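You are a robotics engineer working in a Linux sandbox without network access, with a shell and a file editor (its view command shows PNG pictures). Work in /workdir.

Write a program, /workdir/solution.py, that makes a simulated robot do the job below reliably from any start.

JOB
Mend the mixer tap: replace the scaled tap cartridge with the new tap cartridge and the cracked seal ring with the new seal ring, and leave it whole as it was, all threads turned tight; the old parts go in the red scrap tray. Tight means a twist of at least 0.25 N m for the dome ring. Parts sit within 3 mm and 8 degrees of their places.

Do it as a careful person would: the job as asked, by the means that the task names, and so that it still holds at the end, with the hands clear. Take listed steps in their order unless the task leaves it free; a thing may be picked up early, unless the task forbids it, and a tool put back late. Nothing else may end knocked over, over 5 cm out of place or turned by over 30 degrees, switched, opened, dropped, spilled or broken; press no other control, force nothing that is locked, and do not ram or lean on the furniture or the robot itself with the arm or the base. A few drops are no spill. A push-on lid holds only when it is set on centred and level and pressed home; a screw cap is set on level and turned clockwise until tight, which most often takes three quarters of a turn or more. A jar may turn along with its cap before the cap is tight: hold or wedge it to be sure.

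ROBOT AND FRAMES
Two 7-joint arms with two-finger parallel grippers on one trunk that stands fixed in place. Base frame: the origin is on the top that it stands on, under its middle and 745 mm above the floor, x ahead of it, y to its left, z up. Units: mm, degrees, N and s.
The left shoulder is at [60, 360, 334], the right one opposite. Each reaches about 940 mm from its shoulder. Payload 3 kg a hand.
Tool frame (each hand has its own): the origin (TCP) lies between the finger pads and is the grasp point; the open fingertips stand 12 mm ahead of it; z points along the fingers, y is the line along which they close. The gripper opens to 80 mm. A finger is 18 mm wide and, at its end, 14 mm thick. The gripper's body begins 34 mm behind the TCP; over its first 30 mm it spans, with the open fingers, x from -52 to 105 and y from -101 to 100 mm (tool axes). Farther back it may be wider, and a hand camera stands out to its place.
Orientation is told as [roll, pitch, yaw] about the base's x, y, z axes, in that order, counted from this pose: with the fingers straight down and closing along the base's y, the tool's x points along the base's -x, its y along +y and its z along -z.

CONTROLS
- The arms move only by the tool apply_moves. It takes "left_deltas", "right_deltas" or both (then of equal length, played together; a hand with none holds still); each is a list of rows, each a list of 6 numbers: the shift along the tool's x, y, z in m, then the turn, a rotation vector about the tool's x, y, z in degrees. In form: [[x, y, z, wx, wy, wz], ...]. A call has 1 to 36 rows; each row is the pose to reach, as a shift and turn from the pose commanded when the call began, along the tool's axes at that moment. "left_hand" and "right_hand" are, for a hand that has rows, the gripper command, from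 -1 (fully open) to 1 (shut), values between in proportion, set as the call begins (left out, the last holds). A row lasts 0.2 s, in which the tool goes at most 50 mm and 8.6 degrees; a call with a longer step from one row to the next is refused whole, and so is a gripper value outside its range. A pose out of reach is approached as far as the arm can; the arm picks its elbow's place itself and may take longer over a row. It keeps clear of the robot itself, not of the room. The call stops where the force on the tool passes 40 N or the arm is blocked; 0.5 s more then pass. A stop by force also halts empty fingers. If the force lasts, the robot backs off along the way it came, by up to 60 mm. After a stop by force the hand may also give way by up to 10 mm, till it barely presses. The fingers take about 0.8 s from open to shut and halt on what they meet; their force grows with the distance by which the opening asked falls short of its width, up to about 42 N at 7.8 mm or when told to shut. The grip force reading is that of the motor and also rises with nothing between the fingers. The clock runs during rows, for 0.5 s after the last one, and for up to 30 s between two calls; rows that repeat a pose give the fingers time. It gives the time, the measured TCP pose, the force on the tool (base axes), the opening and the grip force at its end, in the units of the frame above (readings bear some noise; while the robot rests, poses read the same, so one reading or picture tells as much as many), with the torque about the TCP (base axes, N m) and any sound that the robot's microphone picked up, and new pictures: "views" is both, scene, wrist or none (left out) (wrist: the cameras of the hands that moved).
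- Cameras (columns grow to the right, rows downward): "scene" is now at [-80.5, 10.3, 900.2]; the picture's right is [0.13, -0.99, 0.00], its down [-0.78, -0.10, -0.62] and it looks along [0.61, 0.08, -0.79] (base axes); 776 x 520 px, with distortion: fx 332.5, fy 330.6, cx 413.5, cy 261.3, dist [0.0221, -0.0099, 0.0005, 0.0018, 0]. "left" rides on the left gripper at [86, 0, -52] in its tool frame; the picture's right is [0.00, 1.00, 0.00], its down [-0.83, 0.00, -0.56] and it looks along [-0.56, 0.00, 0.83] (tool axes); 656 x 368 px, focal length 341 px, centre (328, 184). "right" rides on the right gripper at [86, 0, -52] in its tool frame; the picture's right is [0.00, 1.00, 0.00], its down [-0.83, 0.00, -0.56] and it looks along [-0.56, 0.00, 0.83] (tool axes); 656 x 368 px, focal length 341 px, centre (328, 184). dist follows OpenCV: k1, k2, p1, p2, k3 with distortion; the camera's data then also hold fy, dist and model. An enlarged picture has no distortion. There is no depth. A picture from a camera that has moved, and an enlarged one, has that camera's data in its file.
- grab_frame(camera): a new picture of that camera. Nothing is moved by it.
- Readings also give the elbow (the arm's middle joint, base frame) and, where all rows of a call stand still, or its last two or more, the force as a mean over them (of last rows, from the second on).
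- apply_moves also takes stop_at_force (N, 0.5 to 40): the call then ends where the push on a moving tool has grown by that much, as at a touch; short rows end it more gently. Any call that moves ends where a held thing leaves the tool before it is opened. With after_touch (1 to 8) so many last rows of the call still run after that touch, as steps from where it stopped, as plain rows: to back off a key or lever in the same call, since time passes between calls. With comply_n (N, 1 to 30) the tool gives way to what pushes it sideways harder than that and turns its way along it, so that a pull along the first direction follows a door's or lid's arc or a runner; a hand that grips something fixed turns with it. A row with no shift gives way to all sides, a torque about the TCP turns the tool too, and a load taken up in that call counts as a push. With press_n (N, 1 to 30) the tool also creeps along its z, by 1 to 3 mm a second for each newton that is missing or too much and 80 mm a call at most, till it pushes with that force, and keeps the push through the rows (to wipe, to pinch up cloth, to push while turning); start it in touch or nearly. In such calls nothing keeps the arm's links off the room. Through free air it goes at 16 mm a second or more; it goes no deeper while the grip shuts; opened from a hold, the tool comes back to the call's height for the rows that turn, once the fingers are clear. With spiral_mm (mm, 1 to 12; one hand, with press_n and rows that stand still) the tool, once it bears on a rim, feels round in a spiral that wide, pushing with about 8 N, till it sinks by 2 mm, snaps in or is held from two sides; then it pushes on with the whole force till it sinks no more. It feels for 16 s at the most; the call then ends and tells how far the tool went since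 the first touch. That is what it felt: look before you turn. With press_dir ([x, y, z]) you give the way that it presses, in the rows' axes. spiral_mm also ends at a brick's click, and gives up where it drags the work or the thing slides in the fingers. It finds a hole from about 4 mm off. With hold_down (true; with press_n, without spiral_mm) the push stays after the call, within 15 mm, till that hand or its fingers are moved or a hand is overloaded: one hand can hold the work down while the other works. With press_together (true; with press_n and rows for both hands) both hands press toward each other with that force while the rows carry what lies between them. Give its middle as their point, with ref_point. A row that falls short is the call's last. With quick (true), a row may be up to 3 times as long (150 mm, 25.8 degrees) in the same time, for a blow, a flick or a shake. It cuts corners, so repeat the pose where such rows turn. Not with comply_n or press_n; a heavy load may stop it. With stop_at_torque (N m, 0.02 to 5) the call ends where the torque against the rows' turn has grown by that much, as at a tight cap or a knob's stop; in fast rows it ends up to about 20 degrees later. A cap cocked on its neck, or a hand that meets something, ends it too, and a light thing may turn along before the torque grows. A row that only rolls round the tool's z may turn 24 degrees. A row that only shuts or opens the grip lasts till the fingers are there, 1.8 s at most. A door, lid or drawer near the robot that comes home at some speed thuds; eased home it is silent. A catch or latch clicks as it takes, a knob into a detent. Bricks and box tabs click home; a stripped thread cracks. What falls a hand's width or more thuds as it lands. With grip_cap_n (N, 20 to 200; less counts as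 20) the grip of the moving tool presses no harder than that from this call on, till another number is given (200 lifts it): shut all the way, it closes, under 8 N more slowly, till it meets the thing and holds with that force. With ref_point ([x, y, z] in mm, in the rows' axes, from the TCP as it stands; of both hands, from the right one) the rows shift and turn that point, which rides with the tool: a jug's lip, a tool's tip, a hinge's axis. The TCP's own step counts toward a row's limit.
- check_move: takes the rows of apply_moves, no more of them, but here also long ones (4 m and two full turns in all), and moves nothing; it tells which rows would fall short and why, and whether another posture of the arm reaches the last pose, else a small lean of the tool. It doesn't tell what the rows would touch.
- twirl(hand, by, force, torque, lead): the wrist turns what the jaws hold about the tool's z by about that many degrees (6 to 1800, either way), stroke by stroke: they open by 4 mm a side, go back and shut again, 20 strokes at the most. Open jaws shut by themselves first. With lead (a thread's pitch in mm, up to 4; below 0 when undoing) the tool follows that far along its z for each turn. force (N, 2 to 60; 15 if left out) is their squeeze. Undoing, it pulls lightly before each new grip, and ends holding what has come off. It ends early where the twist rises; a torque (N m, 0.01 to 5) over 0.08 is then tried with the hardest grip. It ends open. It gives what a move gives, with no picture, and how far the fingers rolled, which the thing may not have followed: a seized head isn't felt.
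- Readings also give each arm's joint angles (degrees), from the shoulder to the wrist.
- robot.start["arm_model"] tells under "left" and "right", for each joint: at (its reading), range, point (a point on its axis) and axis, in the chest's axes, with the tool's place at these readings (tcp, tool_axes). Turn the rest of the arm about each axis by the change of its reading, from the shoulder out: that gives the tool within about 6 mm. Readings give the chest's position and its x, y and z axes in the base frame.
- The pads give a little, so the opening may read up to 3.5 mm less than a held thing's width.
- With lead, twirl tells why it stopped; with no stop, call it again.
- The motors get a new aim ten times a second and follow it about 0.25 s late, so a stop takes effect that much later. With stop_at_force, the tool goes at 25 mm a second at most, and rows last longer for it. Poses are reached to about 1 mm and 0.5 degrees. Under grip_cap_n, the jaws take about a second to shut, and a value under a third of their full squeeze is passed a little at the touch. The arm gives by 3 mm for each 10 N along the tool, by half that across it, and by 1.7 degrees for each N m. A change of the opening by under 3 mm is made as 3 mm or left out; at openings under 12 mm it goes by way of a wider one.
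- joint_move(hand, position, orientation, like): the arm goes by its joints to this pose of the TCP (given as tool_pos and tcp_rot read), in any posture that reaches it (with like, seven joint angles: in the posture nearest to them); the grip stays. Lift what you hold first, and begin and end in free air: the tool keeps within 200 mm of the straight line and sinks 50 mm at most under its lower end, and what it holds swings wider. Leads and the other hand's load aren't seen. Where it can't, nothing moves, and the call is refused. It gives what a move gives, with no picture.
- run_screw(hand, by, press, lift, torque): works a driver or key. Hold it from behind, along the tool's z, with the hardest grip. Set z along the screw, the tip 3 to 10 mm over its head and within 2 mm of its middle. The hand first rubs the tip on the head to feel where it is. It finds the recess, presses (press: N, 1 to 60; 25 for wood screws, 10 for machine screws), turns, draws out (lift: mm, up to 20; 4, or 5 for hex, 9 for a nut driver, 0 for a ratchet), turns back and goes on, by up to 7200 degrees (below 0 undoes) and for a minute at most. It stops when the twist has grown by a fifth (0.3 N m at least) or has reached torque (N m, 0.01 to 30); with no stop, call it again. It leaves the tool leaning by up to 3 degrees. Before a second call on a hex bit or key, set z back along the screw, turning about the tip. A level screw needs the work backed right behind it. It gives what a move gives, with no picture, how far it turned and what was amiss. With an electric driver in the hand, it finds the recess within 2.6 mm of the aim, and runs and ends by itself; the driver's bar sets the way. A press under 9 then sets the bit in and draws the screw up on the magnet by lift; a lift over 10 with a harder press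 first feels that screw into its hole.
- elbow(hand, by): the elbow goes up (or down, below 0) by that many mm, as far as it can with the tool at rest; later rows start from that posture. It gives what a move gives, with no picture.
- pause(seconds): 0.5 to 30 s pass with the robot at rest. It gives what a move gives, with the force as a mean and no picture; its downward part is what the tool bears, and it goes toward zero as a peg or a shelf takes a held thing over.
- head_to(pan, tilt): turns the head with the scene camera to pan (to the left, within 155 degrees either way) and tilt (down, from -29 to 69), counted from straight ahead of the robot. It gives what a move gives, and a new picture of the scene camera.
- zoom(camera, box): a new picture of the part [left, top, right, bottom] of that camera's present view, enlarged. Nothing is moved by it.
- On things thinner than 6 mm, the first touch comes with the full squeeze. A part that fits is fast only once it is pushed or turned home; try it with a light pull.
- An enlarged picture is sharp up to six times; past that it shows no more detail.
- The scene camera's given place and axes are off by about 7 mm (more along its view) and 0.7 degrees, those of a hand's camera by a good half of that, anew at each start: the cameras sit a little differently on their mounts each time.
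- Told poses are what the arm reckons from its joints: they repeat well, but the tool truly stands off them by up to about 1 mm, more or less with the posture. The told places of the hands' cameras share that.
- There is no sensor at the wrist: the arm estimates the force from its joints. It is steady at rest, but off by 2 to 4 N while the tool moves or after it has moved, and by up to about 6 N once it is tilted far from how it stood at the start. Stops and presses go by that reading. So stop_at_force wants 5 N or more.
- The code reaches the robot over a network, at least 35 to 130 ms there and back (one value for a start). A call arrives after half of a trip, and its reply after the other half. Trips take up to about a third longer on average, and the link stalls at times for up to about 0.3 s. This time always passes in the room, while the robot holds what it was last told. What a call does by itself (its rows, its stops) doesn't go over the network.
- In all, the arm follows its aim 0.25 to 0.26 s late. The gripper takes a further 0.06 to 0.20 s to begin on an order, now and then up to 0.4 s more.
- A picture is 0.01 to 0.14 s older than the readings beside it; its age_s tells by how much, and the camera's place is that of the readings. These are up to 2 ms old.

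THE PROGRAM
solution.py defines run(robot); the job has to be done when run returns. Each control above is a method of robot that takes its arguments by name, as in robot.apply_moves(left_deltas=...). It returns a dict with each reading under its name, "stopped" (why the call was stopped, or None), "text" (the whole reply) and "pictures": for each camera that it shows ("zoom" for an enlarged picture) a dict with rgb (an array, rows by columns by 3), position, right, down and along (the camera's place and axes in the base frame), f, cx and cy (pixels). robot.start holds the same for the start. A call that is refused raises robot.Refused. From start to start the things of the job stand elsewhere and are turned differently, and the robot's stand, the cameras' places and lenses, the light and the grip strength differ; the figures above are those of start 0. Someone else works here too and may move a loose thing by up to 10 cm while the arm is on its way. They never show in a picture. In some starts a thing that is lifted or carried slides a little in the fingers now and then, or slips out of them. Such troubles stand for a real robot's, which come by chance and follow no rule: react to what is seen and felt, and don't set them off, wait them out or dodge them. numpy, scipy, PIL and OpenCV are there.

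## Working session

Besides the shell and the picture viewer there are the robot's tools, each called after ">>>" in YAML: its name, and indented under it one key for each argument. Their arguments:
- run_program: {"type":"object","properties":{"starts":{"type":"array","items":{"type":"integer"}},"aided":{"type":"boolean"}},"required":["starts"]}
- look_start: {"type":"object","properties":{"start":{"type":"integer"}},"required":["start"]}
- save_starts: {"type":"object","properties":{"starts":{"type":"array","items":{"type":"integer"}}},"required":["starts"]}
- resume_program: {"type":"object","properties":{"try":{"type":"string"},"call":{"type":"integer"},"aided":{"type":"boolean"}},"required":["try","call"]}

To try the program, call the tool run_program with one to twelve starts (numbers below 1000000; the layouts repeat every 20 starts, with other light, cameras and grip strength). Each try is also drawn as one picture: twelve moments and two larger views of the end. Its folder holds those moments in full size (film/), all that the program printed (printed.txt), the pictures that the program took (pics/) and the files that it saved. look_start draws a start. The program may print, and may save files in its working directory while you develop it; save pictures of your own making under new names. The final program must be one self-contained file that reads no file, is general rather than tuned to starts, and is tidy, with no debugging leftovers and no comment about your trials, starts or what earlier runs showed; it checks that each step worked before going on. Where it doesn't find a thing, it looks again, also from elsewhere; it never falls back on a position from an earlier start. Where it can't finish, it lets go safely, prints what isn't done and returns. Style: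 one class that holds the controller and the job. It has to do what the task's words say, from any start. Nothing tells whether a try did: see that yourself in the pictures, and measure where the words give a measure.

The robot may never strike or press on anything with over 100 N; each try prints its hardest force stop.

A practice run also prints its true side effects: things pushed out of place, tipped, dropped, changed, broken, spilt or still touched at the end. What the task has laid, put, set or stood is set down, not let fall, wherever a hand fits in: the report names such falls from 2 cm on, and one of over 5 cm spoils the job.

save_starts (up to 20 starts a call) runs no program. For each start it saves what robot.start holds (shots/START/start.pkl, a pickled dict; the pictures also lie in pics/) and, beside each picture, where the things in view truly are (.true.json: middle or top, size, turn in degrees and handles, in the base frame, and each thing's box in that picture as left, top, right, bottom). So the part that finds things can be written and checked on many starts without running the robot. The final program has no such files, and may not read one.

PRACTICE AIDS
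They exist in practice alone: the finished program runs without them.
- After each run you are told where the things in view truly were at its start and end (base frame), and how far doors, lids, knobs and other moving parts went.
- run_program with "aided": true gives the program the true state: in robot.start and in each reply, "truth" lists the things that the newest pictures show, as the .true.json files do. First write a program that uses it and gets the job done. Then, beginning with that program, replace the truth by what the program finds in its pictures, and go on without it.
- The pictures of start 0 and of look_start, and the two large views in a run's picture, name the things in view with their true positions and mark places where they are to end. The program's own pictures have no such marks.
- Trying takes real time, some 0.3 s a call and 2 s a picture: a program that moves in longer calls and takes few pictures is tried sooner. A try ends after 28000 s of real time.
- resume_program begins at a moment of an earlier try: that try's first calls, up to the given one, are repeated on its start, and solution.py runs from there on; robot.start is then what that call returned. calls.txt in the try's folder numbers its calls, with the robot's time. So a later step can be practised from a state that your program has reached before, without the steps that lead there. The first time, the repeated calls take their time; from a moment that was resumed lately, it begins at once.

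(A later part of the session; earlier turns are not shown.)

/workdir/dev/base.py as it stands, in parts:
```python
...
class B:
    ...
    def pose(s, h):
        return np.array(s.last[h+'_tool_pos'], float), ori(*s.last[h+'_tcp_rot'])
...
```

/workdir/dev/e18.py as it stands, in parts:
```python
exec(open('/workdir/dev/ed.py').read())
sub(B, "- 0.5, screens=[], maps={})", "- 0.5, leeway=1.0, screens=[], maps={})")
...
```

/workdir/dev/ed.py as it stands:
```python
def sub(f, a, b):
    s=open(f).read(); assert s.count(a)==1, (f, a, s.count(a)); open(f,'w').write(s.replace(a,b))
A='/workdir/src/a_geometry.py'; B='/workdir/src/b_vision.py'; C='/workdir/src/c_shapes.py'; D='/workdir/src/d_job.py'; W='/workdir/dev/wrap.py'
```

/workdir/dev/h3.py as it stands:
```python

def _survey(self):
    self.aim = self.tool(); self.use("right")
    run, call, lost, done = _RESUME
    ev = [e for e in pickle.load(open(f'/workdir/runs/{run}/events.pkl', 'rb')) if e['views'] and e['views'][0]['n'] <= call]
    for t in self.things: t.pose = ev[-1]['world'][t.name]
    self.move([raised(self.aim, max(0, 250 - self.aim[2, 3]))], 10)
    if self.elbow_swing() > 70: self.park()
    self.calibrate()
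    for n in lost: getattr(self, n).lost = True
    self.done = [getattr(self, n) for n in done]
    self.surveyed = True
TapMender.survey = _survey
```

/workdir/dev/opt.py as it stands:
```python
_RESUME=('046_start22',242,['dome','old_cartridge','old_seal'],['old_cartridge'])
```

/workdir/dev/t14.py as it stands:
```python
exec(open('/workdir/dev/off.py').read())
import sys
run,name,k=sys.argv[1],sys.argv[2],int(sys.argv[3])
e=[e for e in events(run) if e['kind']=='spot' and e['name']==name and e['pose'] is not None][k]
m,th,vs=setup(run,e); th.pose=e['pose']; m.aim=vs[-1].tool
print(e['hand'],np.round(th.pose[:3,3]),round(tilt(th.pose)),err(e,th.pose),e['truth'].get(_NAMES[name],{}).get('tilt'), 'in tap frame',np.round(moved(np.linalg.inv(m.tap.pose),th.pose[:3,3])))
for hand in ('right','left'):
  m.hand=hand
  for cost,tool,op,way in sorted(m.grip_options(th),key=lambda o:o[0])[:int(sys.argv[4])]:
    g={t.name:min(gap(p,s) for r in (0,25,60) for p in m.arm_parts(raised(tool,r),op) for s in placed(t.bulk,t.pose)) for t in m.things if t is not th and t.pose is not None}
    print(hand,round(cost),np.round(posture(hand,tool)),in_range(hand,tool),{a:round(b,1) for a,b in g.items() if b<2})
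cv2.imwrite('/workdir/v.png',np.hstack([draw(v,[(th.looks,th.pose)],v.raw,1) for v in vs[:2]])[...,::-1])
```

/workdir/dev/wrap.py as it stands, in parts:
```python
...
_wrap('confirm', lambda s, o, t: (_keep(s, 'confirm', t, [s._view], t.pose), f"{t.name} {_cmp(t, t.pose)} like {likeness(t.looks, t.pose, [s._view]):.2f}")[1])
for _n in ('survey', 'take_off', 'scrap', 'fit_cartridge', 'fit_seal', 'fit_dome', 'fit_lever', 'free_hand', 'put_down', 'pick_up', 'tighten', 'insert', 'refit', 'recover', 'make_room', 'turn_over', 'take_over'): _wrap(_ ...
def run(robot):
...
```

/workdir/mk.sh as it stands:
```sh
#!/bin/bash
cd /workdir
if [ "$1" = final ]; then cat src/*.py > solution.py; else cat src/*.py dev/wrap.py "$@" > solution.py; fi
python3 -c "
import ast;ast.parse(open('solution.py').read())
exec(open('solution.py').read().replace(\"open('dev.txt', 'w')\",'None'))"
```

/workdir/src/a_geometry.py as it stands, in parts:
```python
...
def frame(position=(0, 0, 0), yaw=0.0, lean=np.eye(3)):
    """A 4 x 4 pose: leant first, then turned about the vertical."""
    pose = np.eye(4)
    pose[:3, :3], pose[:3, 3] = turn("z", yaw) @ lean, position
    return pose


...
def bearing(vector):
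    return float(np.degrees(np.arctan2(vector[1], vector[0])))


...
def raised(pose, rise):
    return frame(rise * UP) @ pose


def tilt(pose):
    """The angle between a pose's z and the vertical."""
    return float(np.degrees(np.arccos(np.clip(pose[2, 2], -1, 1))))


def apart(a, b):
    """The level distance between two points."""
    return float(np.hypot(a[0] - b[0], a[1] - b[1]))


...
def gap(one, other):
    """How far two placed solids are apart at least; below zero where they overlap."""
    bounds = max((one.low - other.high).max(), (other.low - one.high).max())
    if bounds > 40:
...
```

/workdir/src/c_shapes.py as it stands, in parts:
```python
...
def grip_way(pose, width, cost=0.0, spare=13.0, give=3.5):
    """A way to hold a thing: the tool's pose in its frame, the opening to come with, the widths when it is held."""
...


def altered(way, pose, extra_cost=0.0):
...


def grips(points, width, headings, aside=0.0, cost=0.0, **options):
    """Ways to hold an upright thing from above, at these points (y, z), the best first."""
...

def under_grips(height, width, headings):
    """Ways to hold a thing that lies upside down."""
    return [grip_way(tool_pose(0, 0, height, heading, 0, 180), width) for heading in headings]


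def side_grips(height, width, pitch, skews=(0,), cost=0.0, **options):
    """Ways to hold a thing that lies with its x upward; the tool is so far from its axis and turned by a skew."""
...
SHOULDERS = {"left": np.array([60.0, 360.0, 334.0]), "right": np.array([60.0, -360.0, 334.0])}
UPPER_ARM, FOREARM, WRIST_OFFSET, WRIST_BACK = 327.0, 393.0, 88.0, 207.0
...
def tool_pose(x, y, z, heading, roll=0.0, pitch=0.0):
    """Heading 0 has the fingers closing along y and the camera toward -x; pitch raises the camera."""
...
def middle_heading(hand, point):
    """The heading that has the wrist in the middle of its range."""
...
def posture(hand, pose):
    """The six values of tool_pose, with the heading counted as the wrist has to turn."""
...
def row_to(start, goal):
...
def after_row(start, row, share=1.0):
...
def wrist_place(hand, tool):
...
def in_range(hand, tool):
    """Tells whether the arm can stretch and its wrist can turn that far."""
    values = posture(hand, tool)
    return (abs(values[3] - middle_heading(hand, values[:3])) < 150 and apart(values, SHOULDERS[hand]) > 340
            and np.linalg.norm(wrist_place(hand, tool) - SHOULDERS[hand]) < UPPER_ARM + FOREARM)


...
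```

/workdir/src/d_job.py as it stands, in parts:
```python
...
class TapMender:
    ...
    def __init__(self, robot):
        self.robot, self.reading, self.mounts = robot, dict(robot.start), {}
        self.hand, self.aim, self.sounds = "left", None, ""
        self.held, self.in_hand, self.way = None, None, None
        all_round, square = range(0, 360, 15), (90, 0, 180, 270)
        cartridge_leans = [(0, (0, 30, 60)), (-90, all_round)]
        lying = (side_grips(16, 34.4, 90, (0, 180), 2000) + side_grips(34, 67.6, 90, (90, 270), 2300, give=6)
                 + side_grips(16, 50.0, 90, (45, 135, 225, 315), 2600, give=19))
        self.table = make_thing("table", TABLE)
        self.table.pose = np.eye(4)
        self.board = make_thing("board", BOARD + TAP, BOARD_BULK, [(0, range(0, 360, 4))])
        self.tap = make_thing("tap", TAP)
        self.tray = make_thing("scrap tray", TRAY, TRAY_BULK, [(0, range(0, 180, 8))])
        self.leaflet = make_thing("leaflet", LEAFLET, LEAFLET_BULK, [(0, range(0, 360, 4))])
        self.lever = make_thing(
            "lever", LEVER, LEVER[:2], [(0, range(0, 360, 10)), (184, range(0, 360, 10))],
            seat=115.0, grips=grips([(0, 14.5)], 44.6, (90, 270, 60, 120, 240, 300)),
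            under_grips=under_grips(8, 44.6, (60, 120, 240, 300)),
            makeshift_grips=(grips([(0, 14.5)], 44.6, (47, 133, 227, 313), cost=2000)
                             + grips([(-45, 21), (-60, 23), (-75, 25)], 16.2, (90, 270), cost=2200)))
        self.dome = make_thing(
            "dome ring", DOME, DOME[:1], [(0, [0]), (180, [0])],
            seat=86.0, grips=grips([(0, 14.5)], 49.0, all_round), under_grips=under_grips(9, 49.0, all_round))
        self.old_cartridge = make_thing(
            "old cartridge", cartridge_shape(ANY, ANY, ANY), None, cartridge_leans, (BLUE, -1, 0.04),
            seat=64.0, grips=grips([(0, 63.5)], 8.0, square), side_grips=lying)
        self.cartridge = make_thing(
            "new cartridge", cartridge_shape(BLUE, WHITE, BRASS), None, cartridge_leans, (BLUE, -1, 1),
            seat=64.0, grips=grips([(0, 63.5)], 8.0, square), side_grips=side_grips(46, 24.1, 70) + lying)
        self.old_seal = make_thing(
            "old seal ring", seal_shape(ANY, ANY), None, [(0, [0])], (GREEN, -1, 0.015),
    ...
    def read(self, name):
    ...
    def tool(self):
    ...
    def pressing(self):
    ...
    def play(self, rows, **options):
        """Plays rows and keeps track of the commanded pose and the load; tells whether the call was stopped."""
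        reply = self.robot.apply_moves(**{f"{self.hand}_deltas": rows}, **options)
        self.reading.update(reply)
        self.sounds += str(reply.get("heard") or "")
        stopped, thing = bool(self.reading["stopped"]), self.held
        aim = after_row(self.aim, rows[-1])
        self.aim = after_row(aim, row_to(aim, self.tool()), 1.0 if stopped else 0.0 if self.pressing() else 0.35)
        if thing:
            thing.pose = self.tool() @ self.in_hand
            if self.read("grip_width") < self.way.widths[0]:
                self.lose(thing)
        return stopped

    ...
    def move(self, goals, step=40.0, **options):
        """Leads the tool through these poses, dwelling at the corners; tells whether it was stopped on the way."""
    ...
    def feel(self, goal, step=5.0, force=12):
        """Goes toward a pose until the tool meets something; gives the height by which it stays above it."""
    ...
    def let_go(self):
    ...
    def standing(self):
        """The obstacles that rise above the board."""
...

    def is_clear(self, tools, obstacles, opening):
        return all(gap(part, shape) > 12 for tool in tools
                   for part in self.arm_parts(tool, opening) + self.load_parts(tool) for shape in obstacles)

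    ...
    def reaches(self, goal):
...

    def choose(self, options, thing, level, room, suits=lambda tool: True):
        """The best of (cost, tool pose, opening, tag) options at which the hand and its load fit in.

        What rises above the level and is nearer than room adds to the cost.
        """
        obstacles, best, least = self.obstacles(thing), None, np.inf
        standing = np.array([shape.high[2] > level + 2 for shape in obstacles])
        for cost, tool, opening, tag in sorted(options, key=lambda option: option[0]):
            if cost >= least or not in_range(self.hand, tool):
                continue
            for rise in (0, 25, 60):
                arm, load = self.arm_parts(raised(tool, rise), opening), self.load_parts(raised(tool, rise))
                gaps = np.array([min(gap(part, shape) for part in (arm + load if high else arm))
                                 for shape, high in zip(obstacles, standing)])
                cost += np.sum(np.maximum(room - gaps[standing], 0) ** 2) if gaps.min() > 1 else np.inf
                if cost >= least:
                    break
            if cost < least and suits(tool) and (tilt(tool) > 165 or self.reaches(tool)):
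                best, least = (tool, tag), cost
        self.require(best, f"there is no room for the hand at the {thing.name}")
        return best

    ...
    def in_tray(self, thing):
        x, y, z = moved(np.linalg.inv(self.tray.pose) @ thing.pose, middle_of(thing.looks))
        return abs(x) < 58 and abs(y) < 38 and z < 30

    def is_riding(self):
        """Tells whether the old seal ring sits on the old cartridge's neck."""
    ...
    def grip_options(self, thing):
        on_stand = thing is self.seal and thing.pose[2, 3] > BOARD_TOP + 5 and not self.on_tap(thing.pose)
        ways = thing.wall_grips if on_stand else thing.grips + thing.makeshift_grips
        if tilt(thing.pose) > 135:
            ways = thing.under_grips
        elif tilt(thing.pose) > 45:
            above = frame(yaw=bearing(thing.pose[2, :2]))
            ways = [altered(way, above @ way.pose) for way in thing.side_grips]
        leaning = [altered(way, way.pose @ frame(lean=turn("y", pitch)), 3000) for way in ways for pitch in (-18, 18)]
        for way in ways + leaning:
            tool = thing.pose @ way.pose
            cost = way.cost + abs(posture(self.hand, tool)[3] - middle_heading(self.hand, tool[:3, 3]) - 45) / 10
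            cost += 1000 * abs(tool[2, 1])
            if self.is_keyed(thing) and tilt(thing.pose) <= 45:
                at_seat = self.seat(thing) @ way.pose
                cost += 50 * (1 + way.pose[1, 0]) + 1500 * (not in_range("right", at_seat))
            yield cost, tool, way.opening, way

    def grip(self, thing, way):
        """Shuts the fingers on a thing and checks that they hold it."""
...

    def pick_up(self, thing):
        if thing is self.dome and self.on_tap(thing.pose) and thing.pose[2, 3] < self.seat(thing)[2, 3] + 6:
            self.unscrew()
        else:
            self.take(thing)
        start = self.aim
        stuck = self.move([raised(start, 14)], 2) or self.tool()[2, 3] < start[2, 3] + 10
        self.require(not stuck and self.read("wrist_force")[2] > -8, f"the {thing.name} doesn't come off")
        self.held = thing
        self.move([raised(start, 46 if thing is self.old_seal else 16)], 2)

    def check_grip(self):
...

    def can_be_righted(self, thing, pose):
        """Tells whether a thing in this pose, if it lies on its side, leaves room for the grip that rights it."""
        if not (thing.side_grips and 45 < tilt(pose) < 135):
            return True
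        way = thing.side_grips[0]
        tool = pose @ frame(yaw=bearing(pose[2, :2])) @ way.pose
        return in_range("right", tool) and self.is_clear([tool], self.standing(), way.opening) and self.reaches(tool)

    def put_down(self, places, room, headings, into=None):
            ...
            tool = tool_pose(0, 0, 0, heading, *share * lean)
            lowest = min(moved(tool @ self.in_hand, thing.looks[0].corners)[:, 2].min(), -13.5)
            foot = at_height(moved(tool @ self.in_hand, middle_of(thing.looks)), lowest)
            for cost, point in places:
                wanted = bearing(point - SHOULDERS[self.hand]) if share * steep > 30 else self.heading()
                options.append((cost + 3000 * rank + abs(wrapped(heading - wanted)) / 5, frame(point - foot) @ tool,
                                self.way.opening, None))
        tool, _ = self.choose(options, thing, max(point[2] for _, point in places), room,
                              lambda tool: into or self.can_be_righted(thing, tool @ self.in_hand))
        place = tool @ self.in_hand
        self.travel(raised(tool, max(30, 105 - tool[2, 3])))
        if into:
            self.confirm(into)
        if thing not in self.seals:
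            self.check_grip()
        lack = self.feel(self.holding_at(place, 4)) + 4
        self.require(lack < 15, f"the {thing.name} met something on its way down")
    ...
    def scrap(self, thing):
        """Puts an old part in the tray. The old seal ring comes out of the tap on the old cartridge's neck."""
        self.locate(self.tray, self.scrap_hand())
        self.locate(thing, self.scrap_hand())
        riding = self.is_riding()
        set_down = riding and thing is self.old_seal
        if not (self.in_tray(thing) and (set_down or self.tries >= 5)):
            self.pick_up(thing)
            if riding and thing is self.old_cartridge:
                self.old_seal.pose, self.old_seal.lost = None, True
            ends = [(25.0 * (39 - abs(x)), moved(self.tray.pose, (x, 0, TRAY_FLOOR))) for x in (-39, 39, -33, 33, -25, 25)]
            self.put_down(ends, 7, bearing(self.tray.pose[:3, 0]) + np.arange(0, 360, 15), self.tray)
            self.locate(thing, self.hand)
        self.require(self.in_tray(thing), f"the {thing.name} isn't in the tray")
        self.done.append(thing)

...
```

```bash
cd /workdir; cat > dev/e19.py <<'E'
exec(open('/workdir/dev/ed.py').read())
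# pose tracking after a call that fell short
sub(D, """        stopped, thing = bool(self.reading["stopped"]), self.held
        aim = after_row(self.aim, rows[-1])
        self.aim = after_row(aim, row_to(aim, self.tool()), 1.0 if stopped else 0.0 if self.pressing() else 0.35)
""", """        aim, thing = after_row(self.aim, rows[-1]), self.held
        lag = row_to(aim, self.tool())
        stopped = bool(self.reading["stopped"] or np.linalg.norm(lag[:3]) > 0.012 or np.linalg.norm(lag[3:]) > 6)
        self.aim = after_row(aim, lag, 1.0 if stopped else 0.0 if self.pressing() else 0.35)
""")
sub(D, '''tells whether the call was stopped."""
        reply''', '''tells whether the call ended early."""
        reply''')
# range
sub(C, '''    """Tells whether the arm can stretch and its wrist can turn that far."""
    values = posture(hand, tool)
    return (abs(values[3] - middle_heading(hand, values[:3])) < 150 and apart(values, SHOULDERS[hand]) > 340
            and np.linalg.norm(wrist_place(hand, tool) - SHOULDERS[hand]) < UPPER_ARM + FOREARM)
''', '''    """Tells whether the arm can stretch or fold and its wrist can turn that far."""
    values, wrist = posture(hand, tool), wrist_place(hand, tool)
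    return (abs(values[3] - middle_heading(hand, values[:3])) < 150 and apart(wrist, SHOULDERS[hand]) > 240
            and np.linalg.norm(wrist - SHOULDERS[hand]) < UPPER_ARM + FOREARM)
''')
# grips
sub(C, '''def under_grips(height, width, headings):
    """Ways to hold a thing that lies upside down."""
    return [grip_way(tool_pose(0, 0, height, heading, 0, 180), width) for heading in headings]
''', '''def under_grips(points, width, headings, cost=0.0):
    """Ways to hold a thing that lies upside down, at these points (y, z)."""
    return [grip_way(tool_pose(0, *point, heading, 0, 180), width, cost) for point in points for heading in headings]
''')
sub(D, "under_grips(8, 44.6, (60, 120, 240, 300))", "under_grips([(0, 8)], 44.6, (60, 120, 240, 300))")
sub(D, """16.2, (90, 270), cost=2200)))
""", """16.2, (90, 270), cost=2200)
                             + under_grips([(0, 8)], 44.6, (47, 90, 133, 227, 270, 313), 2000)
                             + under_grips([(-45, 14), (-60, 15), (-75, 16)], 16.2, (90, 270), 2200)))
""")
sub(D, """            seat=86.0, grips=grips([(0, 14.5)], 49.0, all_round), under_grips=under_grips(9, 49.0, all_round))""",
       """            seat=86.0, grips=grips([(0, 14.5)], 49.0, all_round), under_grips=under_grips([(0, 9)], 49.0, all_round))""")
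sub(D, """(45, 135, 225, 315), 2600, give=19))
""", """(45, 135, 225, 315), 2600, give=19)
                 + side_grips(59, 9.0, 90, (0, 180), 2900))
""")
sub(D, """        ways = thing.wall_grips if on_stand else thing.grips + thing.makeshift_grips
        if tilt(thing.pose) > 135:
            ways = thing.under_grips
        elif tilt(thing.pose) > 45:
            above = frame(yaw=bearing(thing.pose[2, :2]))
            ways = [altered(way, above @ way.pose) for way in thing.side_grips]
""", """        ways = thing.wall_grips if on_stand else thing.grips + thing.under_grips + thing.makeshift_grips
        ways = [way for way in ways if tilt(thing.pose @ way.pose) > 135]
        if 45 < tilt(thing.pose) < 135:
            above = frame(yaw=bearing(thing.pose[2, :2]))
            ways = [altered(way, above @ way.pose) for way in thing.side_grips]
""")
# stripping the old ring
sub(D, """        self.move([raised(start, 46 if thing is self.old_seal else 16)], 2)
""", """        if thing is self.old_seal and riding:
            self.strip(start)
        else:
            self.move([raised(start, 16)], 2)

    def strip(self, start):
        \"\"\"Draws the old seal ring off the cartridge's neck. It stays round where the cartridge comes along.\"\"\"
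        way = self.way
        for shift in (0, 0.7, -0.7, 0):
            self.move([raised(start, 27)], 2)
            if self.read("grip_width") < 33:
                self.move([raised(start, 46)], 2)
                return
            self.feel(raised(start, -1), 2, 8)
            self.let_go()
            self.move([start @ frame((shift, 0, 0))], 2)
            self.grip(self.old_seal, way)
            self.held = self.old_seal
        self.let_go()
        raise RuntimeError("the old seal ring clings to the old cartridge")
""")
sub(D, """    def pick_up(self, thing):
""", """    def pick_up(self, thing):
        riding = self.is_riding() and tilt(self.old_cartridge.pose) < 45
""")
sub(D, "abs(y) < 38 and z < 30", "abs(y) < 38 and z < 44")
sub(D, """        set_down = riding and thing is self.old_seal
        if not (self.in_tray(thing) and (set_down or self.tries >= 5)):
""", """        lies_with_it = riding and thing is self.old_seal and tilt(thing.pose) > 45
        if not (self.in_tray(thing) and (lies_with_it or self.tries >= 4)):
""")
# room for righting
sub(D, """    def is_clear(self, tools, obstacles, opening):
        return all(gap(part, shape) > 12 for tool in tools""", """    def is_clear(self, tools, obstacles, opening, margin=12):
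        return all(gap(part, shape) > margin for tool in tools""")
sub(D, "suits=lambda tool: True):", "surcharge=lambda tool: 0.0):")
sub(D, """            if cost < least and suits(tool) and (tilt(tool) > 165 or self.reaches(tool)):
""", """            if cost < least:
                cost += surcharge(tool)
            if cost < least and (tilt(tool) > 165 or self.reaches(tool)):
""")
sub(D, '''    def can_be_righted(self, thing, pose):
        """Tells whether a thing in this pose, if it lies on its side, leaves room for the grip that rights it."""
        if not (thing.side_grips and 45 < tilt(pose) < 135):
            return True
''', '''    def righting_cost(self, thing, pose):
        """How hard it is, for a thing that lies on its side in this pose, to get at it with the grip that rights it."""
        if not (thing.side_grips and 45 < tilt(pose) < 135):
            return 0.0
''')
sub(D, """        return in_range("right", tool) and self.is_clear([tool], self.standing(), way.opening) and self.reaches(tool)
""", """        if not (in_range("right", tool) and self.is_clear([tool], self.standing(), way.opening, 4)
                and (self.hand == "left" or self.reaches(tool))):
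            return np.inf
        return 0.0 if self.is_clear([tool], self.standing(), way.opening) else 1000.0
""")
sub(D, "lambda tool: into or self.can_be_righted(thing, tool @ self.in_hand))", "lambda tool: 0.0 if into else self.righting_cost(thing, tool @ self.in_hand))")
sub(W, "'turn_over', 'take_over')", "'turn_over', 'take_over', 'strip')")
E
python3 dev/e19.py && sed -i "s/!! {name}: {e}\"); raise/!! {name}: {e}\"); raise\n        except Exception: _log(traceback.format_exc()[-900:]); raise/" dev/wrap.py && python3 dev/t14.py 057_start5 'old cartridge' -2 30 | grep 'True {}' | head -3;  python3 dev/t14.py 057_start5 lever -1 40 | grep 'True {}' | head -3; echo "_RESUME=('057_start0',179,[],['old_cartridge'])" > dev/opt.py; ./mk.sh dev/h3.py dev/opt.py; grep -n -B1 -A1 't326.7\|t604.9\|t606.5' runs/057_start0/calls.txt runs/057_start1/calls.txt | head; head -3 runs/057_start0/calls.txt
```

```text
right 2907 [684.  93.  35.  52.   0.  -2.] True {}
right 5907 [684.  93.  35.  52.   0. -20.] True {}
left 2907 [684.  93.  35.  52.   0.  -2.] True {}
left 5213 [ 562. -121.   26.  -30.    1.   13.] True {}
1 2.0 s apply_moves
2 2.0 s zoom
3 6.7 s apply_moves
```

```bash
cd /workdir; python3 dev/t14.py 057_start5 lever -1 16 | grep '^right 2[23]' | sed 's/np.float64//g' | cut -c1-170;  grep -n ' 326.7 s\| 604.9 s' runs/057_start0/calls.txt runs/057_start1/calls.txt
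```

```text
right 2215 [ 536. -106.   25.  149.   -1.    5.] True {'tap': (-13.4)}
right 2215 [ 549. -113.   25.  149.   -1.    5.] True {'tap': (-14.4)}
right 2215 [ 562. -121.   26.  149.   -1.    5.] True {'tap': (-5.0)}
right 2226 [ 562. -121.   26.  -31.    1.   -5.] True {'tap': (-5.0)}
right 2226 [ 549. -113.   25.  -31.    1.   -5.] True {'tap': (-14.4)}
right 2227 [ 536. -106.   25.  -31.    1.   -5.] True {'tap': (-13.4)}
runs/057_start0/calls.txt:179:179 326.7 s apply_moves
runs/057_start0/calls.txt:180:180 326.7 s grab_frame
runs/057_start1/calls.txt:386:386 604.9 s apply_moves
```

```bash
cd /workdir; ls; cat mk.sh; cat dev/opt.py; wc -l src/*.py
```

```text
dev
m_scene.png
mk.sh
pics
runs
shots
solution.py
src
start0
v.png
v2.png
#!/bin/bash
cd /workdir
if [ "$1" = final ]; then cat src/*.py > solution.py; else cat src/*.py dev/wrap.py "$@" > solution.py; fi
python3 -c "
import ast;ast.parse(open('solution.py').read())
exec(open('solution.py').read().replace(\"open('dev.txt', 'w')\",'None'))"
_RESUME=('057_start0',179,[],['old_cartridge'])
  141 src/a_geometry.py
  194 src/b_vision.py
  189 src/c_shapes.py
  923 src/d_job.py
 1447 total
```

```bash
cd /workdir; cat src/d_job.py | sed -n 1,480p
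```

```text
# ---------------------------------------------------------------- the job

class TapMender:
    """Drives the arms and does the job. The right hand works; the left fetches what is out of its reach."""

    def __init__(self, robot):
        self.robot, self.reading, self.mounts = robot, dict(robot.start), {}
        self.hand, self.aim, self.sounds = "left", None, ""
        self.held, self.in_hand, self.way = None, None, None
        all_round, square = range(0, 360, 15), (90, 0, 180, 270)
        cartridge_leans = [(0, (0, 30, 60)), (-90, all_round)]
        lying = (side_grips(16, 34.4, 90, (0, 180), 2000) + side_grips(34, 67.6, 90, (90, 270), 2300, give=6)
                 + side_grips(16, 50.0, 90, (45, 135, 225, 315), 2600, give=19)
                 + side_grips(59, 9.0, 90, (0, 180), 2900))
        self.table = make_thing("table", TABLE)
        self.table.pose = np.eye(4)
        self.board = make_thing("board", BOARD + TAP, BOARD_BULK, [(0, range(0, 360, 4))])
        self.tap = make_thing("tap", TAP)
        self.tray = make_thing("scrap tray", TRAY, TRAY_BULK, [(0, range(0, 180, 8))])
        self.leaflet = make_thing("leaflet", LEAFLET, LEAFLET_BULK, [(0, range(0, 360, 4))])
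        self.lever = make_thing(
            "lever", LEVER, LEVER[:2], [(0, range(0, 360, 10)), (184, range(0, 360, 10))],
            seat=115.0, grips=grips([(0, 14.5)], 44.6, (90, 270, 60, 120, 240, 300)),
            under_grips=under_grips([(0, 8)], 44.6, (60, 120, 240, 300)),
            makeshift_grips=(grips([(0, 14.5)], 44.6, (47, 133, 227, 313), cost=2000)
                             + grips([(-45, 21), (-60, 23), (-75, 25)], 16.2, (90, 270), cost=2200)
                             + under_grips([(0, 8)], 44.6, (47, 90, 133, 227, 270, 313), 2000)
                             + under_grips([(-45, 14), (-60, 15), (-75, 16)], 16.2, (90, 270), 2200)))
        self.dome = make_thing(
            "dome ring", DOME, DOME[:1], [(0, [0]), (180, [0])],
            seat=86.0, grips=grips([(0, 14.5)], 49.0, all_round), under_grips=under_grips([(0, 9)], 49.0, all_round))
        self.old_cartridge = make_thing(
            "old cartridge", cartridge_shape(ANY, ANY, ANY), None, cartridge_leans, (BLUE, -1, 0.04),
            seat=64.0, grips=grips([(0, 63.5)], 8.0, square), side_grips=lying)
        self.cartridge = make_thing(
            "new cartridge", cartridge_shape(BLUE, WHITE, BRASS), None, cartridge_leans, (BLUE, -1, 1),
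            seat=64.0, grips=grips([(0, 63.5)], 8.0, square), side_grips=side_grips(46, 24.1, 70) + lying)
        self.old_seal = make_thing(
            "old seal ring", seal_shape(ANY, ANY), None, [(0, [0])], (GREEN, -1, 0.015),
            seat=96.2, grips=grips([(0, 8), (0, 11.7)], 37.0, all_round, give=27),
            side_grips=side_grips(3, 37.0, 90, (0, 180), give=27))
        self.seal = make_thing(
            "new seal ring", seal_shape(GREEN, NOT_GREEN), None, [(0, [0])], (GREEN, 0.015, 1),
            seat=96.2, grips=grips([(0, 8), (0, 11.7)], 37.0, all_round, give=22),
            side_grips=side_grips(3, 37.0, 70, give=22),
            wall_grips=grips([(0, 14.5)], 7.7, all_round, aside=14.1, spare=6.6))
        self.parts = [self.lever, self.dome, self.old_cartridge, self.cartridge, self.old_seal, self.seal]
        self.things = [self.table, self.board, self.tap, self.tray, self.leaflet] + self.parts
        self.seals, self.stack = self.parts[4:], [self.cartridge, self.seal, self.dome, self.lever]
        self.jobs = [self.old_seal, self.old_cartridge] + self.stack + [self.tray]
        self.surveyed, self.done, self.tries = False, [], 0

    # ------------------------------------------------------------ driving the hand in use

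    @staticmethod
    def require(condition, trouble):
        if not condition:
            raise RuntimeError(trouble)

    def read(self, name):
        return np.array(self.reading[f"{self.hand}_{name}"], float)

    def tool(self):
        attitude = Rotation.from_euler("xyz", self.read("tcp_rot"), degrees=True).as_matrix()
        return frame(self.read("tool_pos"), 0, attitude @ DOWN)

    def heading(self):
        return posture(self.hand, self.aim)[3]

    def elbow_swing(self):
        return abs(self.read("joint angles")[2])

    def pressing(self):
        return np.linalg.norm(self.read("wrist_force")) > 5.5

    def play(self, rows, **options):
        """Plays rows and keeps track of the commanded pose and the load; tells whether the call ended early."""
        reply = self.robot.apply_moves(**{f"{self.hand}_deltas": rows}, **options)
        self.reading.update(reply)
        self.sounds += str(reply.get("heard") or "")
        aim, thing = after_row(self.aim, rows[-1]), self.held
        lag = row_to(aim, self.tool())
        stopped = bool(self.reading["stopped"] or np.linalg.norm(lag[:3]) > 0.012 or np.linalg.norm(lag[3:]) > 6)
        self.aim = after_row(aim, lag, 1.0 if stopped else 0.0 if self.pressing() else 0.35)
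        if thing:
            thing.pose = self.tool() @ self.in_hand
            if self.read("grip_width") < self.way.widths[0]:
                self.lose(thing)
        return stopped

    def lose(self, thing):
        """Notes that the held part has fallen, and may have knocked those below it."""
        self.held = None
        for part in [thing] + self.neighbours(thing):
            part.lost = True
        raise RuntimeError(f"the {thing.name} slipped out of the fingers")

    def move(self, goals, step=40.0, **options):
        """Leads the tool through these poses, dwelling at the corners; tells whether it was stopped on the way."""
        path = [pose for here, there in zip([self.aim] + goals, goals)
                for pose in between(self.hand, here, there, step) + [there]][:-1]
        while path:
            rows = [row_to(self.aim, pose) for pose in path[:36]]
            count = next((k for k, row in enumerate(rows) if np.linalg.norm(row[3:]) > 165), len(rows))
            if self.play(rows[:count], **options):
                return True
            path = path[count:]
        return False

    def feel(self, goal, step=5.0, force=12):
        """Goes toward a pose until the tool meets something; gives the height by which it stays above it."""
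        self.move([goal], step, stop_at_force=force)
        return self.tool()[2, 3] - goal[2, 3]

    def roll(self, degrees, rise=0.0, step=20.0, **options):
        """Turns the upright tool anticlockwise about its axis; tells whether it was stopped."""
        shares = np.linspace(0, 1, int(np.ceil(abs(degrees) / step)) + 1)[1:]
        return self.play([[0, 0, -rise * share / 1000, 0, 0, -degrees * share] for share in shares], **options)

    def set_opening(self, opening):
        self.play([[0.0] * 6], **{f"{self.hand}_hand": float(np.clip(1 - opening / 40, -1, 1))})

    def relax(self):
        """Gives way until the tool no longer presses on anything."""
        for _ in range(3):
            if self.pressing():
                self.move([frame(self.read("wrist_force") / [7, 7, 3.3]) @ self.aim], 3)

    def let_go(self):
        self.relax()
        self.held = None
        if self.way:
            self.set_opening(self.way.opening)
            self.way = None

    # ------------------------------------------------------------ keeping clear

    def obstacles(self, *without):
        return [shape for thing in self.things if thing.pose is not None and thing not in without
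                for shape in placed(thing.bulk, thing.pose)]

    def standing(self):
        """The obstacles that rise above the board."""
        return [shape for shape in self.obstacles(self.held) if shape.high[2] > BOARD_TOP + 2]

    def arm_parts(self, tool, opening):
        return [*placed(finger_shape(round(opening)) + PALM, tool), *placed(SLEEVE, forearm_pose(self.hand, tool))]

    def load_parts(self, tool):
        return list(placed(self.held.bulk, tool @ self.in_hand)) if self.held else []

    def is_clear(self, tools, obstacles, opening, margin=12):
        return all(gap(part, shape) > margin for tool in tools
                   for part in self.arm_parts(tool, opening) + self.load_parts(tool) for shape in obstacles)

    def travel(self, goal):
        """Goes up, across and down to a pose, no higher than it takes to pass everything."""
        obstacles, opening = self.obstacles(self.held), float(self.read("grip_width"))
        for height in range(100, 420, 10):
            over = [raised(pose, max(0, height - pose[2, 3])) for pose in (self.aim, goal)]
            if self.is_clear(over + between(self.hand, *over, 15), obstacles, opening):
                corners = [pose for pose, last in zip(over + [goal], [self.aim] + over) if not np.allclose(pose, last)]
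                self.require(not self.move(corners, 25 if self.held else 40), "the arm was stopped on its way")
                self.require(np.linalg.norm(self.tool()[:3, 3] - goal[:3, 3]) < 8, "the arm fell short")
                return
        raise RuntimeError("there is no clear way for the hand")

    def reaches(self, goal):
        rows = [row_to(self.aim, pose) for pose in between(self.hand, self.aim, goal, 100)[::-3][::-1]]
        return "fall short" not in self.robot.check_move(**{f"{self.hand}_deltas": rows})["text"]

    def choose(self, options, thing, level, room, surcharge=lambda tool: 0.0):
        """The best of (cost, tool pose, opening, tag) options at which the hand and its load fit in.

        What rises above the level and is nearer than room adds to the cost.
        """
        obstacles, best, least = self.obstacles(thing), None, np.inf
        standing = np.array([shape.high[2] > level + 2 for shape in obstacles])
        for cost, tool, opening, tag in sorted(options, key=lambda option: option[0]):
            if cost >= least or not in_range(self.hand, tool):
                continue
            for rise in (0, 25, 60):
                arm, load = self.arm_parts(raised(tool, rise), opening), self.load_parts(raised(tool, rise))
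                gaps = np.array([min(gap(part, shape) for part in (arm + load if high else arm))
                                 for shape, high in zip(obstacles, standing)])
                cost += np.sum(np.maximum(room - gaps[standing], 0) ** 2) if gaps.min() > 1 else np.inf
                if cost >= least:
                    break
            if cost < least:
                cost += surcharge(tool)
            if cost < least and (tilt(tool) > 165 or self.reaches(tool)):
                best, least = (tool, tag), cost
        self.require(best, f"there is no room for the hand at the {thing.name}")
        return best

    def park(self):
        """Takes the arm out of the way, by its joints if the elbow has wandered aside."""
        place = [560.0, 520.0 if self.hand == "left" else -520.0, 400.0]
        if self.elbow_swing() < 70:
            self.travel(tool_pose(*place, 0))
        if self.elbow_swing() > 45:
            self.move([raised(self.aim, place[2] - self.aim[2, 3])])
            self.reading.update(self.robot.joint_move(hand=self.hand, position=place, orientation=[0, 0, 0],
                                                      like=[0, 0, 0, 115, 0, 70, 0]))
            self.aim = self.tool()

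    def switch(self, hand, way=None, in_hand=None):
        self.hand, self.way, self.in_hand = hand, way, in_hand
        self.aim = self.tool()

    def use(self, hand):
        """Hands the work to this arm, with the other one out of the way."""
        if hand != self.hand:
            self.park()
            self.switch(hand)

    # ------------------------------------------------------------ looking

    def look(self):
        view = make_view(self.robot.grab_frame(camera=self.hand)["pictures"][self.hand], self.mounts.get(self.hand))
        view.fingers = [(finger_shape(round(float(self.read("grip_width")))), self.tool())]
        return view

    def look_round(self, point, headings):
        """Views from as near a point as the arm turns freely at, at headings from the wrist's middle."""
        views, obstacles, outward = [], self.obstacles(), at_height(point - SHOULDERS[self.hand], 0)
        span = np.linalg.norm(outward)
        point = point + outward * (np.clip(span, 300 + 0.7 * point[2], 796) / span - 1)
        headings = middle_heading(self.hand, point) + np.array(headings)
        for heading in headings[::1 if self.heading() < headings.mean() else -1]:
            goal = tool_pose(*point, heading)
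            while not self.is_clear([goal], obstacles, 80):
                goal = raised(goal, 10)
            self.travel(goal)
            if self.read("grip_width") < 75:
                self.set_opening(80)
            views.append(self.look())
        return views

    def screen(self, views, thing):
        """Tells the views what may hide the thing."""
        others = [other for other in self.things[2:] if other is not thing and other.pose is not None]
        for view in views:
            view.screens = view.fingers + [(other.bulk, other.pose) for other in others]

    def ground(self, point):
        """The height of the flat top on which something would come to lie at this point."""
        tops = [shape for thing in (self.board, self.tap, self.tray) if thing.pose is not None
                for shape in placed(thing.bulk[:2 if thing is self.board else 1], thing.pose)]
        return max((top.high[2] for top in tops if (top.planes @ np.r_[point[:2], top.high[2] - 1.5, 1]).max() < 0),
                   default=0.0)

    def at_hand(self, places):
        """Tells which places lie on the board or on the table close to it, ahead of the robot."""
        x, y, _ = np.moveaxis(moved(np.linalg.inv(self.board.pose), places), -1, 0)
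        return (np.abs(x) < 400) & (y > -200) & (y < 400) & (places[..., 0] > 120)

    def seeds(self, thing, view, centre, radius):
        """Poses in which the view may show the thing, each slid along its ray onto the ground there."""
        def allowed(places):
            near = (np.linalg.norm(places[..., :2] - centre[:2], axis=-1) < radius) & self.at_hand(places)
            for other in (self.leaflet, self.tap):
                if other is not thing and other.pose is not None:
                    near[near] = ~hidden(places[near], view.pose[:3, 3], other.bulk, other.pose)
            return near

        for pose in search(thing.looks, [raised(rest, BOARD_TOP) for rest in thing.rests], view, allowed):
            middle = moved(pose, middle_of(thing.looks))
            ray = middle - view.pose[:3, 3]
            yield frame(ray / ray[2] * (self.ground(middle) - BOARD_TOP)) @ pose

    def perches(self, thing):
        """Poses in which a part may sit on the tap or, for the old seal ring, on the old cartridge."""
        if not hasattr(thing, "seat"):
            return []
        bases = [self.seat(thing)]
        if thing is self.old_seal and self.old_cartridge.pose is not None:
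            bases.append(self.old_cartridge.pose @ frame(CARTRIDGE_SHOULDER * UP))
        rise, lean = (12, 25) if thing in self.seals else (22, 10)
        places = [frame(z * UP) for z in (0, 5, 10, 16, 24, 32)] + leant_all_round(rise, lean)
        return [base @ place for base in bases for place in places]

    def plausible(self, thing, pose, views):
        """Tells whether a pose has the thing's colour and doesn't lie within something else."""
        tone, least, most = thing.hue
        nested = [self.old_cartridge, self.old_seal]
        main, others = next(placed(thing.bulk, pose)), self.obstacles(*(nested if thing in nested else [thing]))
        free = self.on_tap(pose) or all(gap(main, shape) > -7 for shape in others)
        return free and self.at_hand(pose[:3, 3]) and least < tint(thing.looks, pose, views, tone) < most

    def spot(self, thing, views, centre, radius, ruled_out=()):
        """The pose of a thing in these views, or None where they don't show it."""
        def ranked(poses, slack, reaches, so_far=()):
            fits = [fit(thing.looks, pose, views, slack, reaches) for pose in poses]
            scored = [(likeness(thing.looks, pose, views), pose) for pose in fits if self.plausible(thing, pose, views)
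                      and all(np.linalg.norm(pose[:3, 3] - point) > 10 for point in ruled_out)]
            return sorted([*so_far, *scored], key=lambda pair: -pair[0]) or [(0.0, None)]

        self.screen(views, thing)
        loosely = [5, 5, 4, 4, 4, 8], (12, 8, 5, 3, 2, 2)
        found = ranked([] if thing.pose is None else [thing.pose], [3, 3, 3, 2, 2, 4], (8, 5, 3, 2, 2))
        for view in [None] + views:
            if found[0][0] < (0.62 if thing.lost else 0.52):
                found = ranked(self.seeds(thing, view, centre, radius) if view else self.perches(thing), *loosely, found)
        if thing.lost and found[0][0] < 0.55:
            found = ranked([pose for score, level in found[:3] if score for pose in tipped(thing, level)], *loosely, found)
        score, pose = found[0]
        if score and thing is self.cartridge and not self.on_tap(pose):
            turns = [fit(thing.looks, pose @ frame(yaw=yaw), views, [1, 1, 1, 1, 1, 8], (6, 3, 2))
                     for yaw in range(0, 360, 15)]
            pose = max(turns, key=lambda turned: np.sum(edges_found(thing.looks, turned, views) - 0.4))
        if score and tilt(pose) < 5:
            score, pose = ranked([frame(pose[:3, 3], bearing(pose[:3, 0]))], [2, 2, 2, 0, 0, 3], (4, 3, 2, 2))[0]
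        thing.score = score
        return pose if score > 0.35 else None

    def refit_tap(self, views):
        self.screen(views, self.tap)
        pose = fit(TAP, self.tap.pose, views, [2, 2, 0, 0, 0, 1], (6, 4, 3, 2, 2))
        if likeness(TAP, pose, views) < 0.28:
            self.mounts.pop(self.hand)
            raise RuntimeError("the tap is not where it was")
        self.tap.pose = pose

    def inspect(self, thing, hand):
        """Looks at a thing from close by and from several sides; tells whether it is there."""
        for _ in range(3):
            middle = moved(thing.pose, middle_of(thing.looks))
            at_tap = apart(middle, self.tap.pose[:3, 3]) < 30
            suits = (apart(middle, SHOULDERS[hand]) < 796) != (thing.hemmed_in % 2)
            self.use(hand if suits else other_hand(hand))
            if self.hand not in self.mounts:
                self.calibrate()
            height = max(100, moved(thing.pose, corners_of(thing.looks))[:, 2].max() + 55, 170 * (thing is self.tray))
            headings = (-100, 0, 100) if thing is self.cartridge and not at_tap else (-30, 60)
            views = self.look_round(at_height(self.tap.pose[:3, 3] if at_tap else middle, height), headings)
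            if at_tap:
                self.refit_tap(views)
            if thing is self.tap:
                return True
            thing.pose = self.spot(thing, views, middle, 160)
            if thing.pose is None:
                return False
            if np.linalg.norm(moved(thing.pose, middle_of(thing.looks)) - middle) < 25:
                return True
        return False

    def locate(self, thing, hand="right"):
        """Finds a thing, from elsewhere if it isn't where it was; ends with this hand over it if it reaches."""
        expected, finds, ruled_out = thing.pose, [], []
        lookouts = [] if expected is None else [None, at_height(expected[:3, 3], 240)]
        for lookout in lookouts + [moved(self.tap.pose, (along, 0, 300)) for along in (0, 140, -120)]:
            if lookout is not None:
                thing.lost = True
                self.use("right")
                thing.pose = self.spot(thing, self.look_round(lookout, ALL_SIDES), lookout, 450, ruled_out)
            if thing.pose is not None:
                ruled_out.append(thing.pose[:3, 3])
                if self.inspect(thing, hand):
                    finds.append((thing.score, thing.pose))
                    if thing.score > 0.47 or not thing.lost and np.linalg.norm((thing.pose - expected)[:3, 3]) < 4:
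                        break
        thing.score, thing.pose = max(finds, key=lambda find: find[0], default=(0.0, None))
        self.require(finds, f"the {thing.name} is not to be seen")
        thing.lost = False

    def confirm(self, thing):
        """Takes a last look, from where the hand is, that a thing hasn't been moved."""
        view = self.look()
        self.screen([view], thing)
        fits = [fit(thing.looks, thing.pose, [view], slack, (6, 4, 3, 2))
                for slack in ([0.5, 0.5, 0, 0, 0, 0.5], [2, 2, 2, 0, 0, 2])]
        there = any(likeness(thing.looks, pose, [view]) > 0.55 * thing.score for pose in fits
                    if np.linalg.norm((pose - fits[0])[:3, 3]) < 3)
        self.require(there or self.on_tap(thing.pose), f"the {thing.name} has moved")
        thing.pose = fits[0]

    def find_board(self):
        """Finds the board roughly with the head's camera; gives the view that showed it."""
        height, width = self.robot.start["pictures"]["scene"]["rgb"].shape[:2]
        solids = [BOARD[0], TAP[0]]
        for pan in (None, 0, 35, -35):
            if pan is not None:
                self.robot.head_to(pan=pan, tilt=52)
            view = make_view(self.robot.zoom(camera="scene", box=[0, 0, width, height])["pictures"]["zoom"])
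            seeds = search(solids, self.board.rests, view, lambda p: (np.abs(p[..., :2] - [500, 0]) < 400).all(-1))
            fits = [fit(solids, raised(pose, -pose[2, 3]), [view], [10, 10, 0, 0, 0, 4], (5, 3, 2)) for pose in seeds]
            scores = [likeness(solids, pose, [view]) for pose in fits]
            if max(scores, default=0) > 0.22:
                self.board.pose = self.tap.pose = fits[int(np.argmax(scores))]
                return view
        raise RuntimeError("the tap's board is not to be seen")

    def calibrate(self):
        """Measures the tap's place together with the mounting error of the hand's camera; gives the views."""
        views, pose = [], self.board.pose
        self.mounts.pop(self.hand, None)
        for height, reaches in ((300, (32, 24, 16, 10, 6, 4, 3)), (200, (12, 8, 5, 3, 2, 2))):
            views += self.look_round(moved(pose, height * UP), ALL_SIDES)
            self.screen(views, self.tap)
            for view in views:
                view.pose = view.told @ np.linalg.inv(views[0].told) @ views[0].pose
                view.screens.append(([lathe([(25, 60), (25, 140)], sides=12)], pose))
            pose = fit(self.board.looks, pose, views, [10, 10, 0, 0, 0, 3], reaches, [4, 4, 5, 0.5, 0.5, 0.5])
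            self.require(likeness(self.board.looks, pose, views) > 0.3, "the hand's camera doesn't show the tap")
        if self.hand == "right":
            self.board.pose = self.tap.pose = pose
        self.mounts[self.hand] = np.linalg.inv(views[0].told) @ views[0].pose
        return views

    # ------------------------------------------------------------ handling the parts

    def seat(self, thing, rise=0.0):
        return self.tap.pose @ frame((thing.seat + rise) * UP)

    def is_keyed(self, thing):
        return thing is self.lever or thing is self.cartridge

    def on_tap(self, pose):
        return pose is not None and apart(pose[:3, 3], self.tap.pose[:3, 3]) < 20 and pose[2, 3] > 55

    def is_seated(self, thing, rise=1.5):
        if not self.on_tap(thing.pose):
            return False
        off = np.linalg.inv(self.seat(thing)) @ thing.pose
        askew = self.is_keyed(thing) and abs(bearing(off[:3, 0])) > 6
        return np.hypot(*off[:2, 3]) < 2.2 and -2 < off[2, 3] < rise and tilt(off) < 5 and not askew

    def in_tray(self, thing):
        x, y, z = moved(np.linalg.inv(self.tray.pose) @ thing.pose, middle_of(thing.looks))
        return abs(x) < 58 and abs(y) < 38 and z < 44

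    def is_riding(self):
        """Tells whether the old seal ring sits on the old cartridge's neck."""
        if self.old_seal.pose is None or self.old_cartridge.pose is None:
            return False
        x, y, z = moved(np.linalg.inv(self.old_cartridge.pose), self.old_seal.pose[:3, 3])
        return np.hypot(x, y) < 12 and 25 < z < 70

    def neighbours(self, thing):
        """The loose parts that lie close to a thing, the nearest first."""
        loose = [(apart(part.pose[:3, 3], thing.pose[:3, 3]), part) for part in self.parts
                 if part is not thing and part.pose is not None and not self.on_tap(part.pose)]
        return [part for span, part in sorted(loose, key=lambda pair: pair[0]) if span < 90]

    def grip_options(self, thing):
        on_stand = thing is self.seal and thing.pose[2, 3] > BOARD_TOP + 5 and not self.on_tap(thing.pose)
        ways = thing.wall_grips if on_stand else thing.grips + thing.under_grips + thing.makeshift_grips
        ways = [way for way in ways if tilt(thing.pose @ way.pose) > 135]
        if 45 < tilt(thing.pose) < 135:
            above = frame(yaw=bearing(thing.pose[2, :2]))
            ways = [altered(way, above @ way.pose) for way in thing.side_grips]
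        leaning = [altered(way, way.pose @ frame(lean=turn("y", pitch)), 3000) for way in ways for pitch in (-18, 18)]
        for way in ways + leaning:
            tool = thing.pose @ way.pose
            cost = way.cost + abs(posture(self.hand, tool)[3] - middle_heading(self.hand, tool[:3, 3]) - 45) / 10
            cost += 1000 * abs(tool[2, 1])
            if self.is_keyed(thing) and tilt(thing.pose) <= 45:
                at_seat = self.seat(thing) @ way.pose
                cost += 50 * (1 + way.pose[1, 0]) + 1500 * (not in_range("right", at_seat))
            yield cost, tool, way.opening, way

    def grip(self, thing, way):
        """Shuts the fingers on a thing and checks that they hold it."""
        self.way = way
        self.set_opening(0)
        self.require(way.widths[0] < self.read("grip_width") < way.widths[1], f"the fingers missed the {thing.name}")

    def take(self, thing, heading=None):
        """Brings the fingers round a thing that was just seen and shuts them."""
        corners = moved(thing.pose, corners_of(thing.looks))
        options = list(self.grip_options(thing))
        if heading is not None:
            options = [(way.cost + abs(posture(self.hand, tool)[3] - heading), tool, opening, way)
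                       for _, tool, opening, way in options]
        thing.hemmed_in += 1
        tool, way = self.choose(options, thing, corners[:, 2].min(), 15)
        thing.hemmed_in = 0
```

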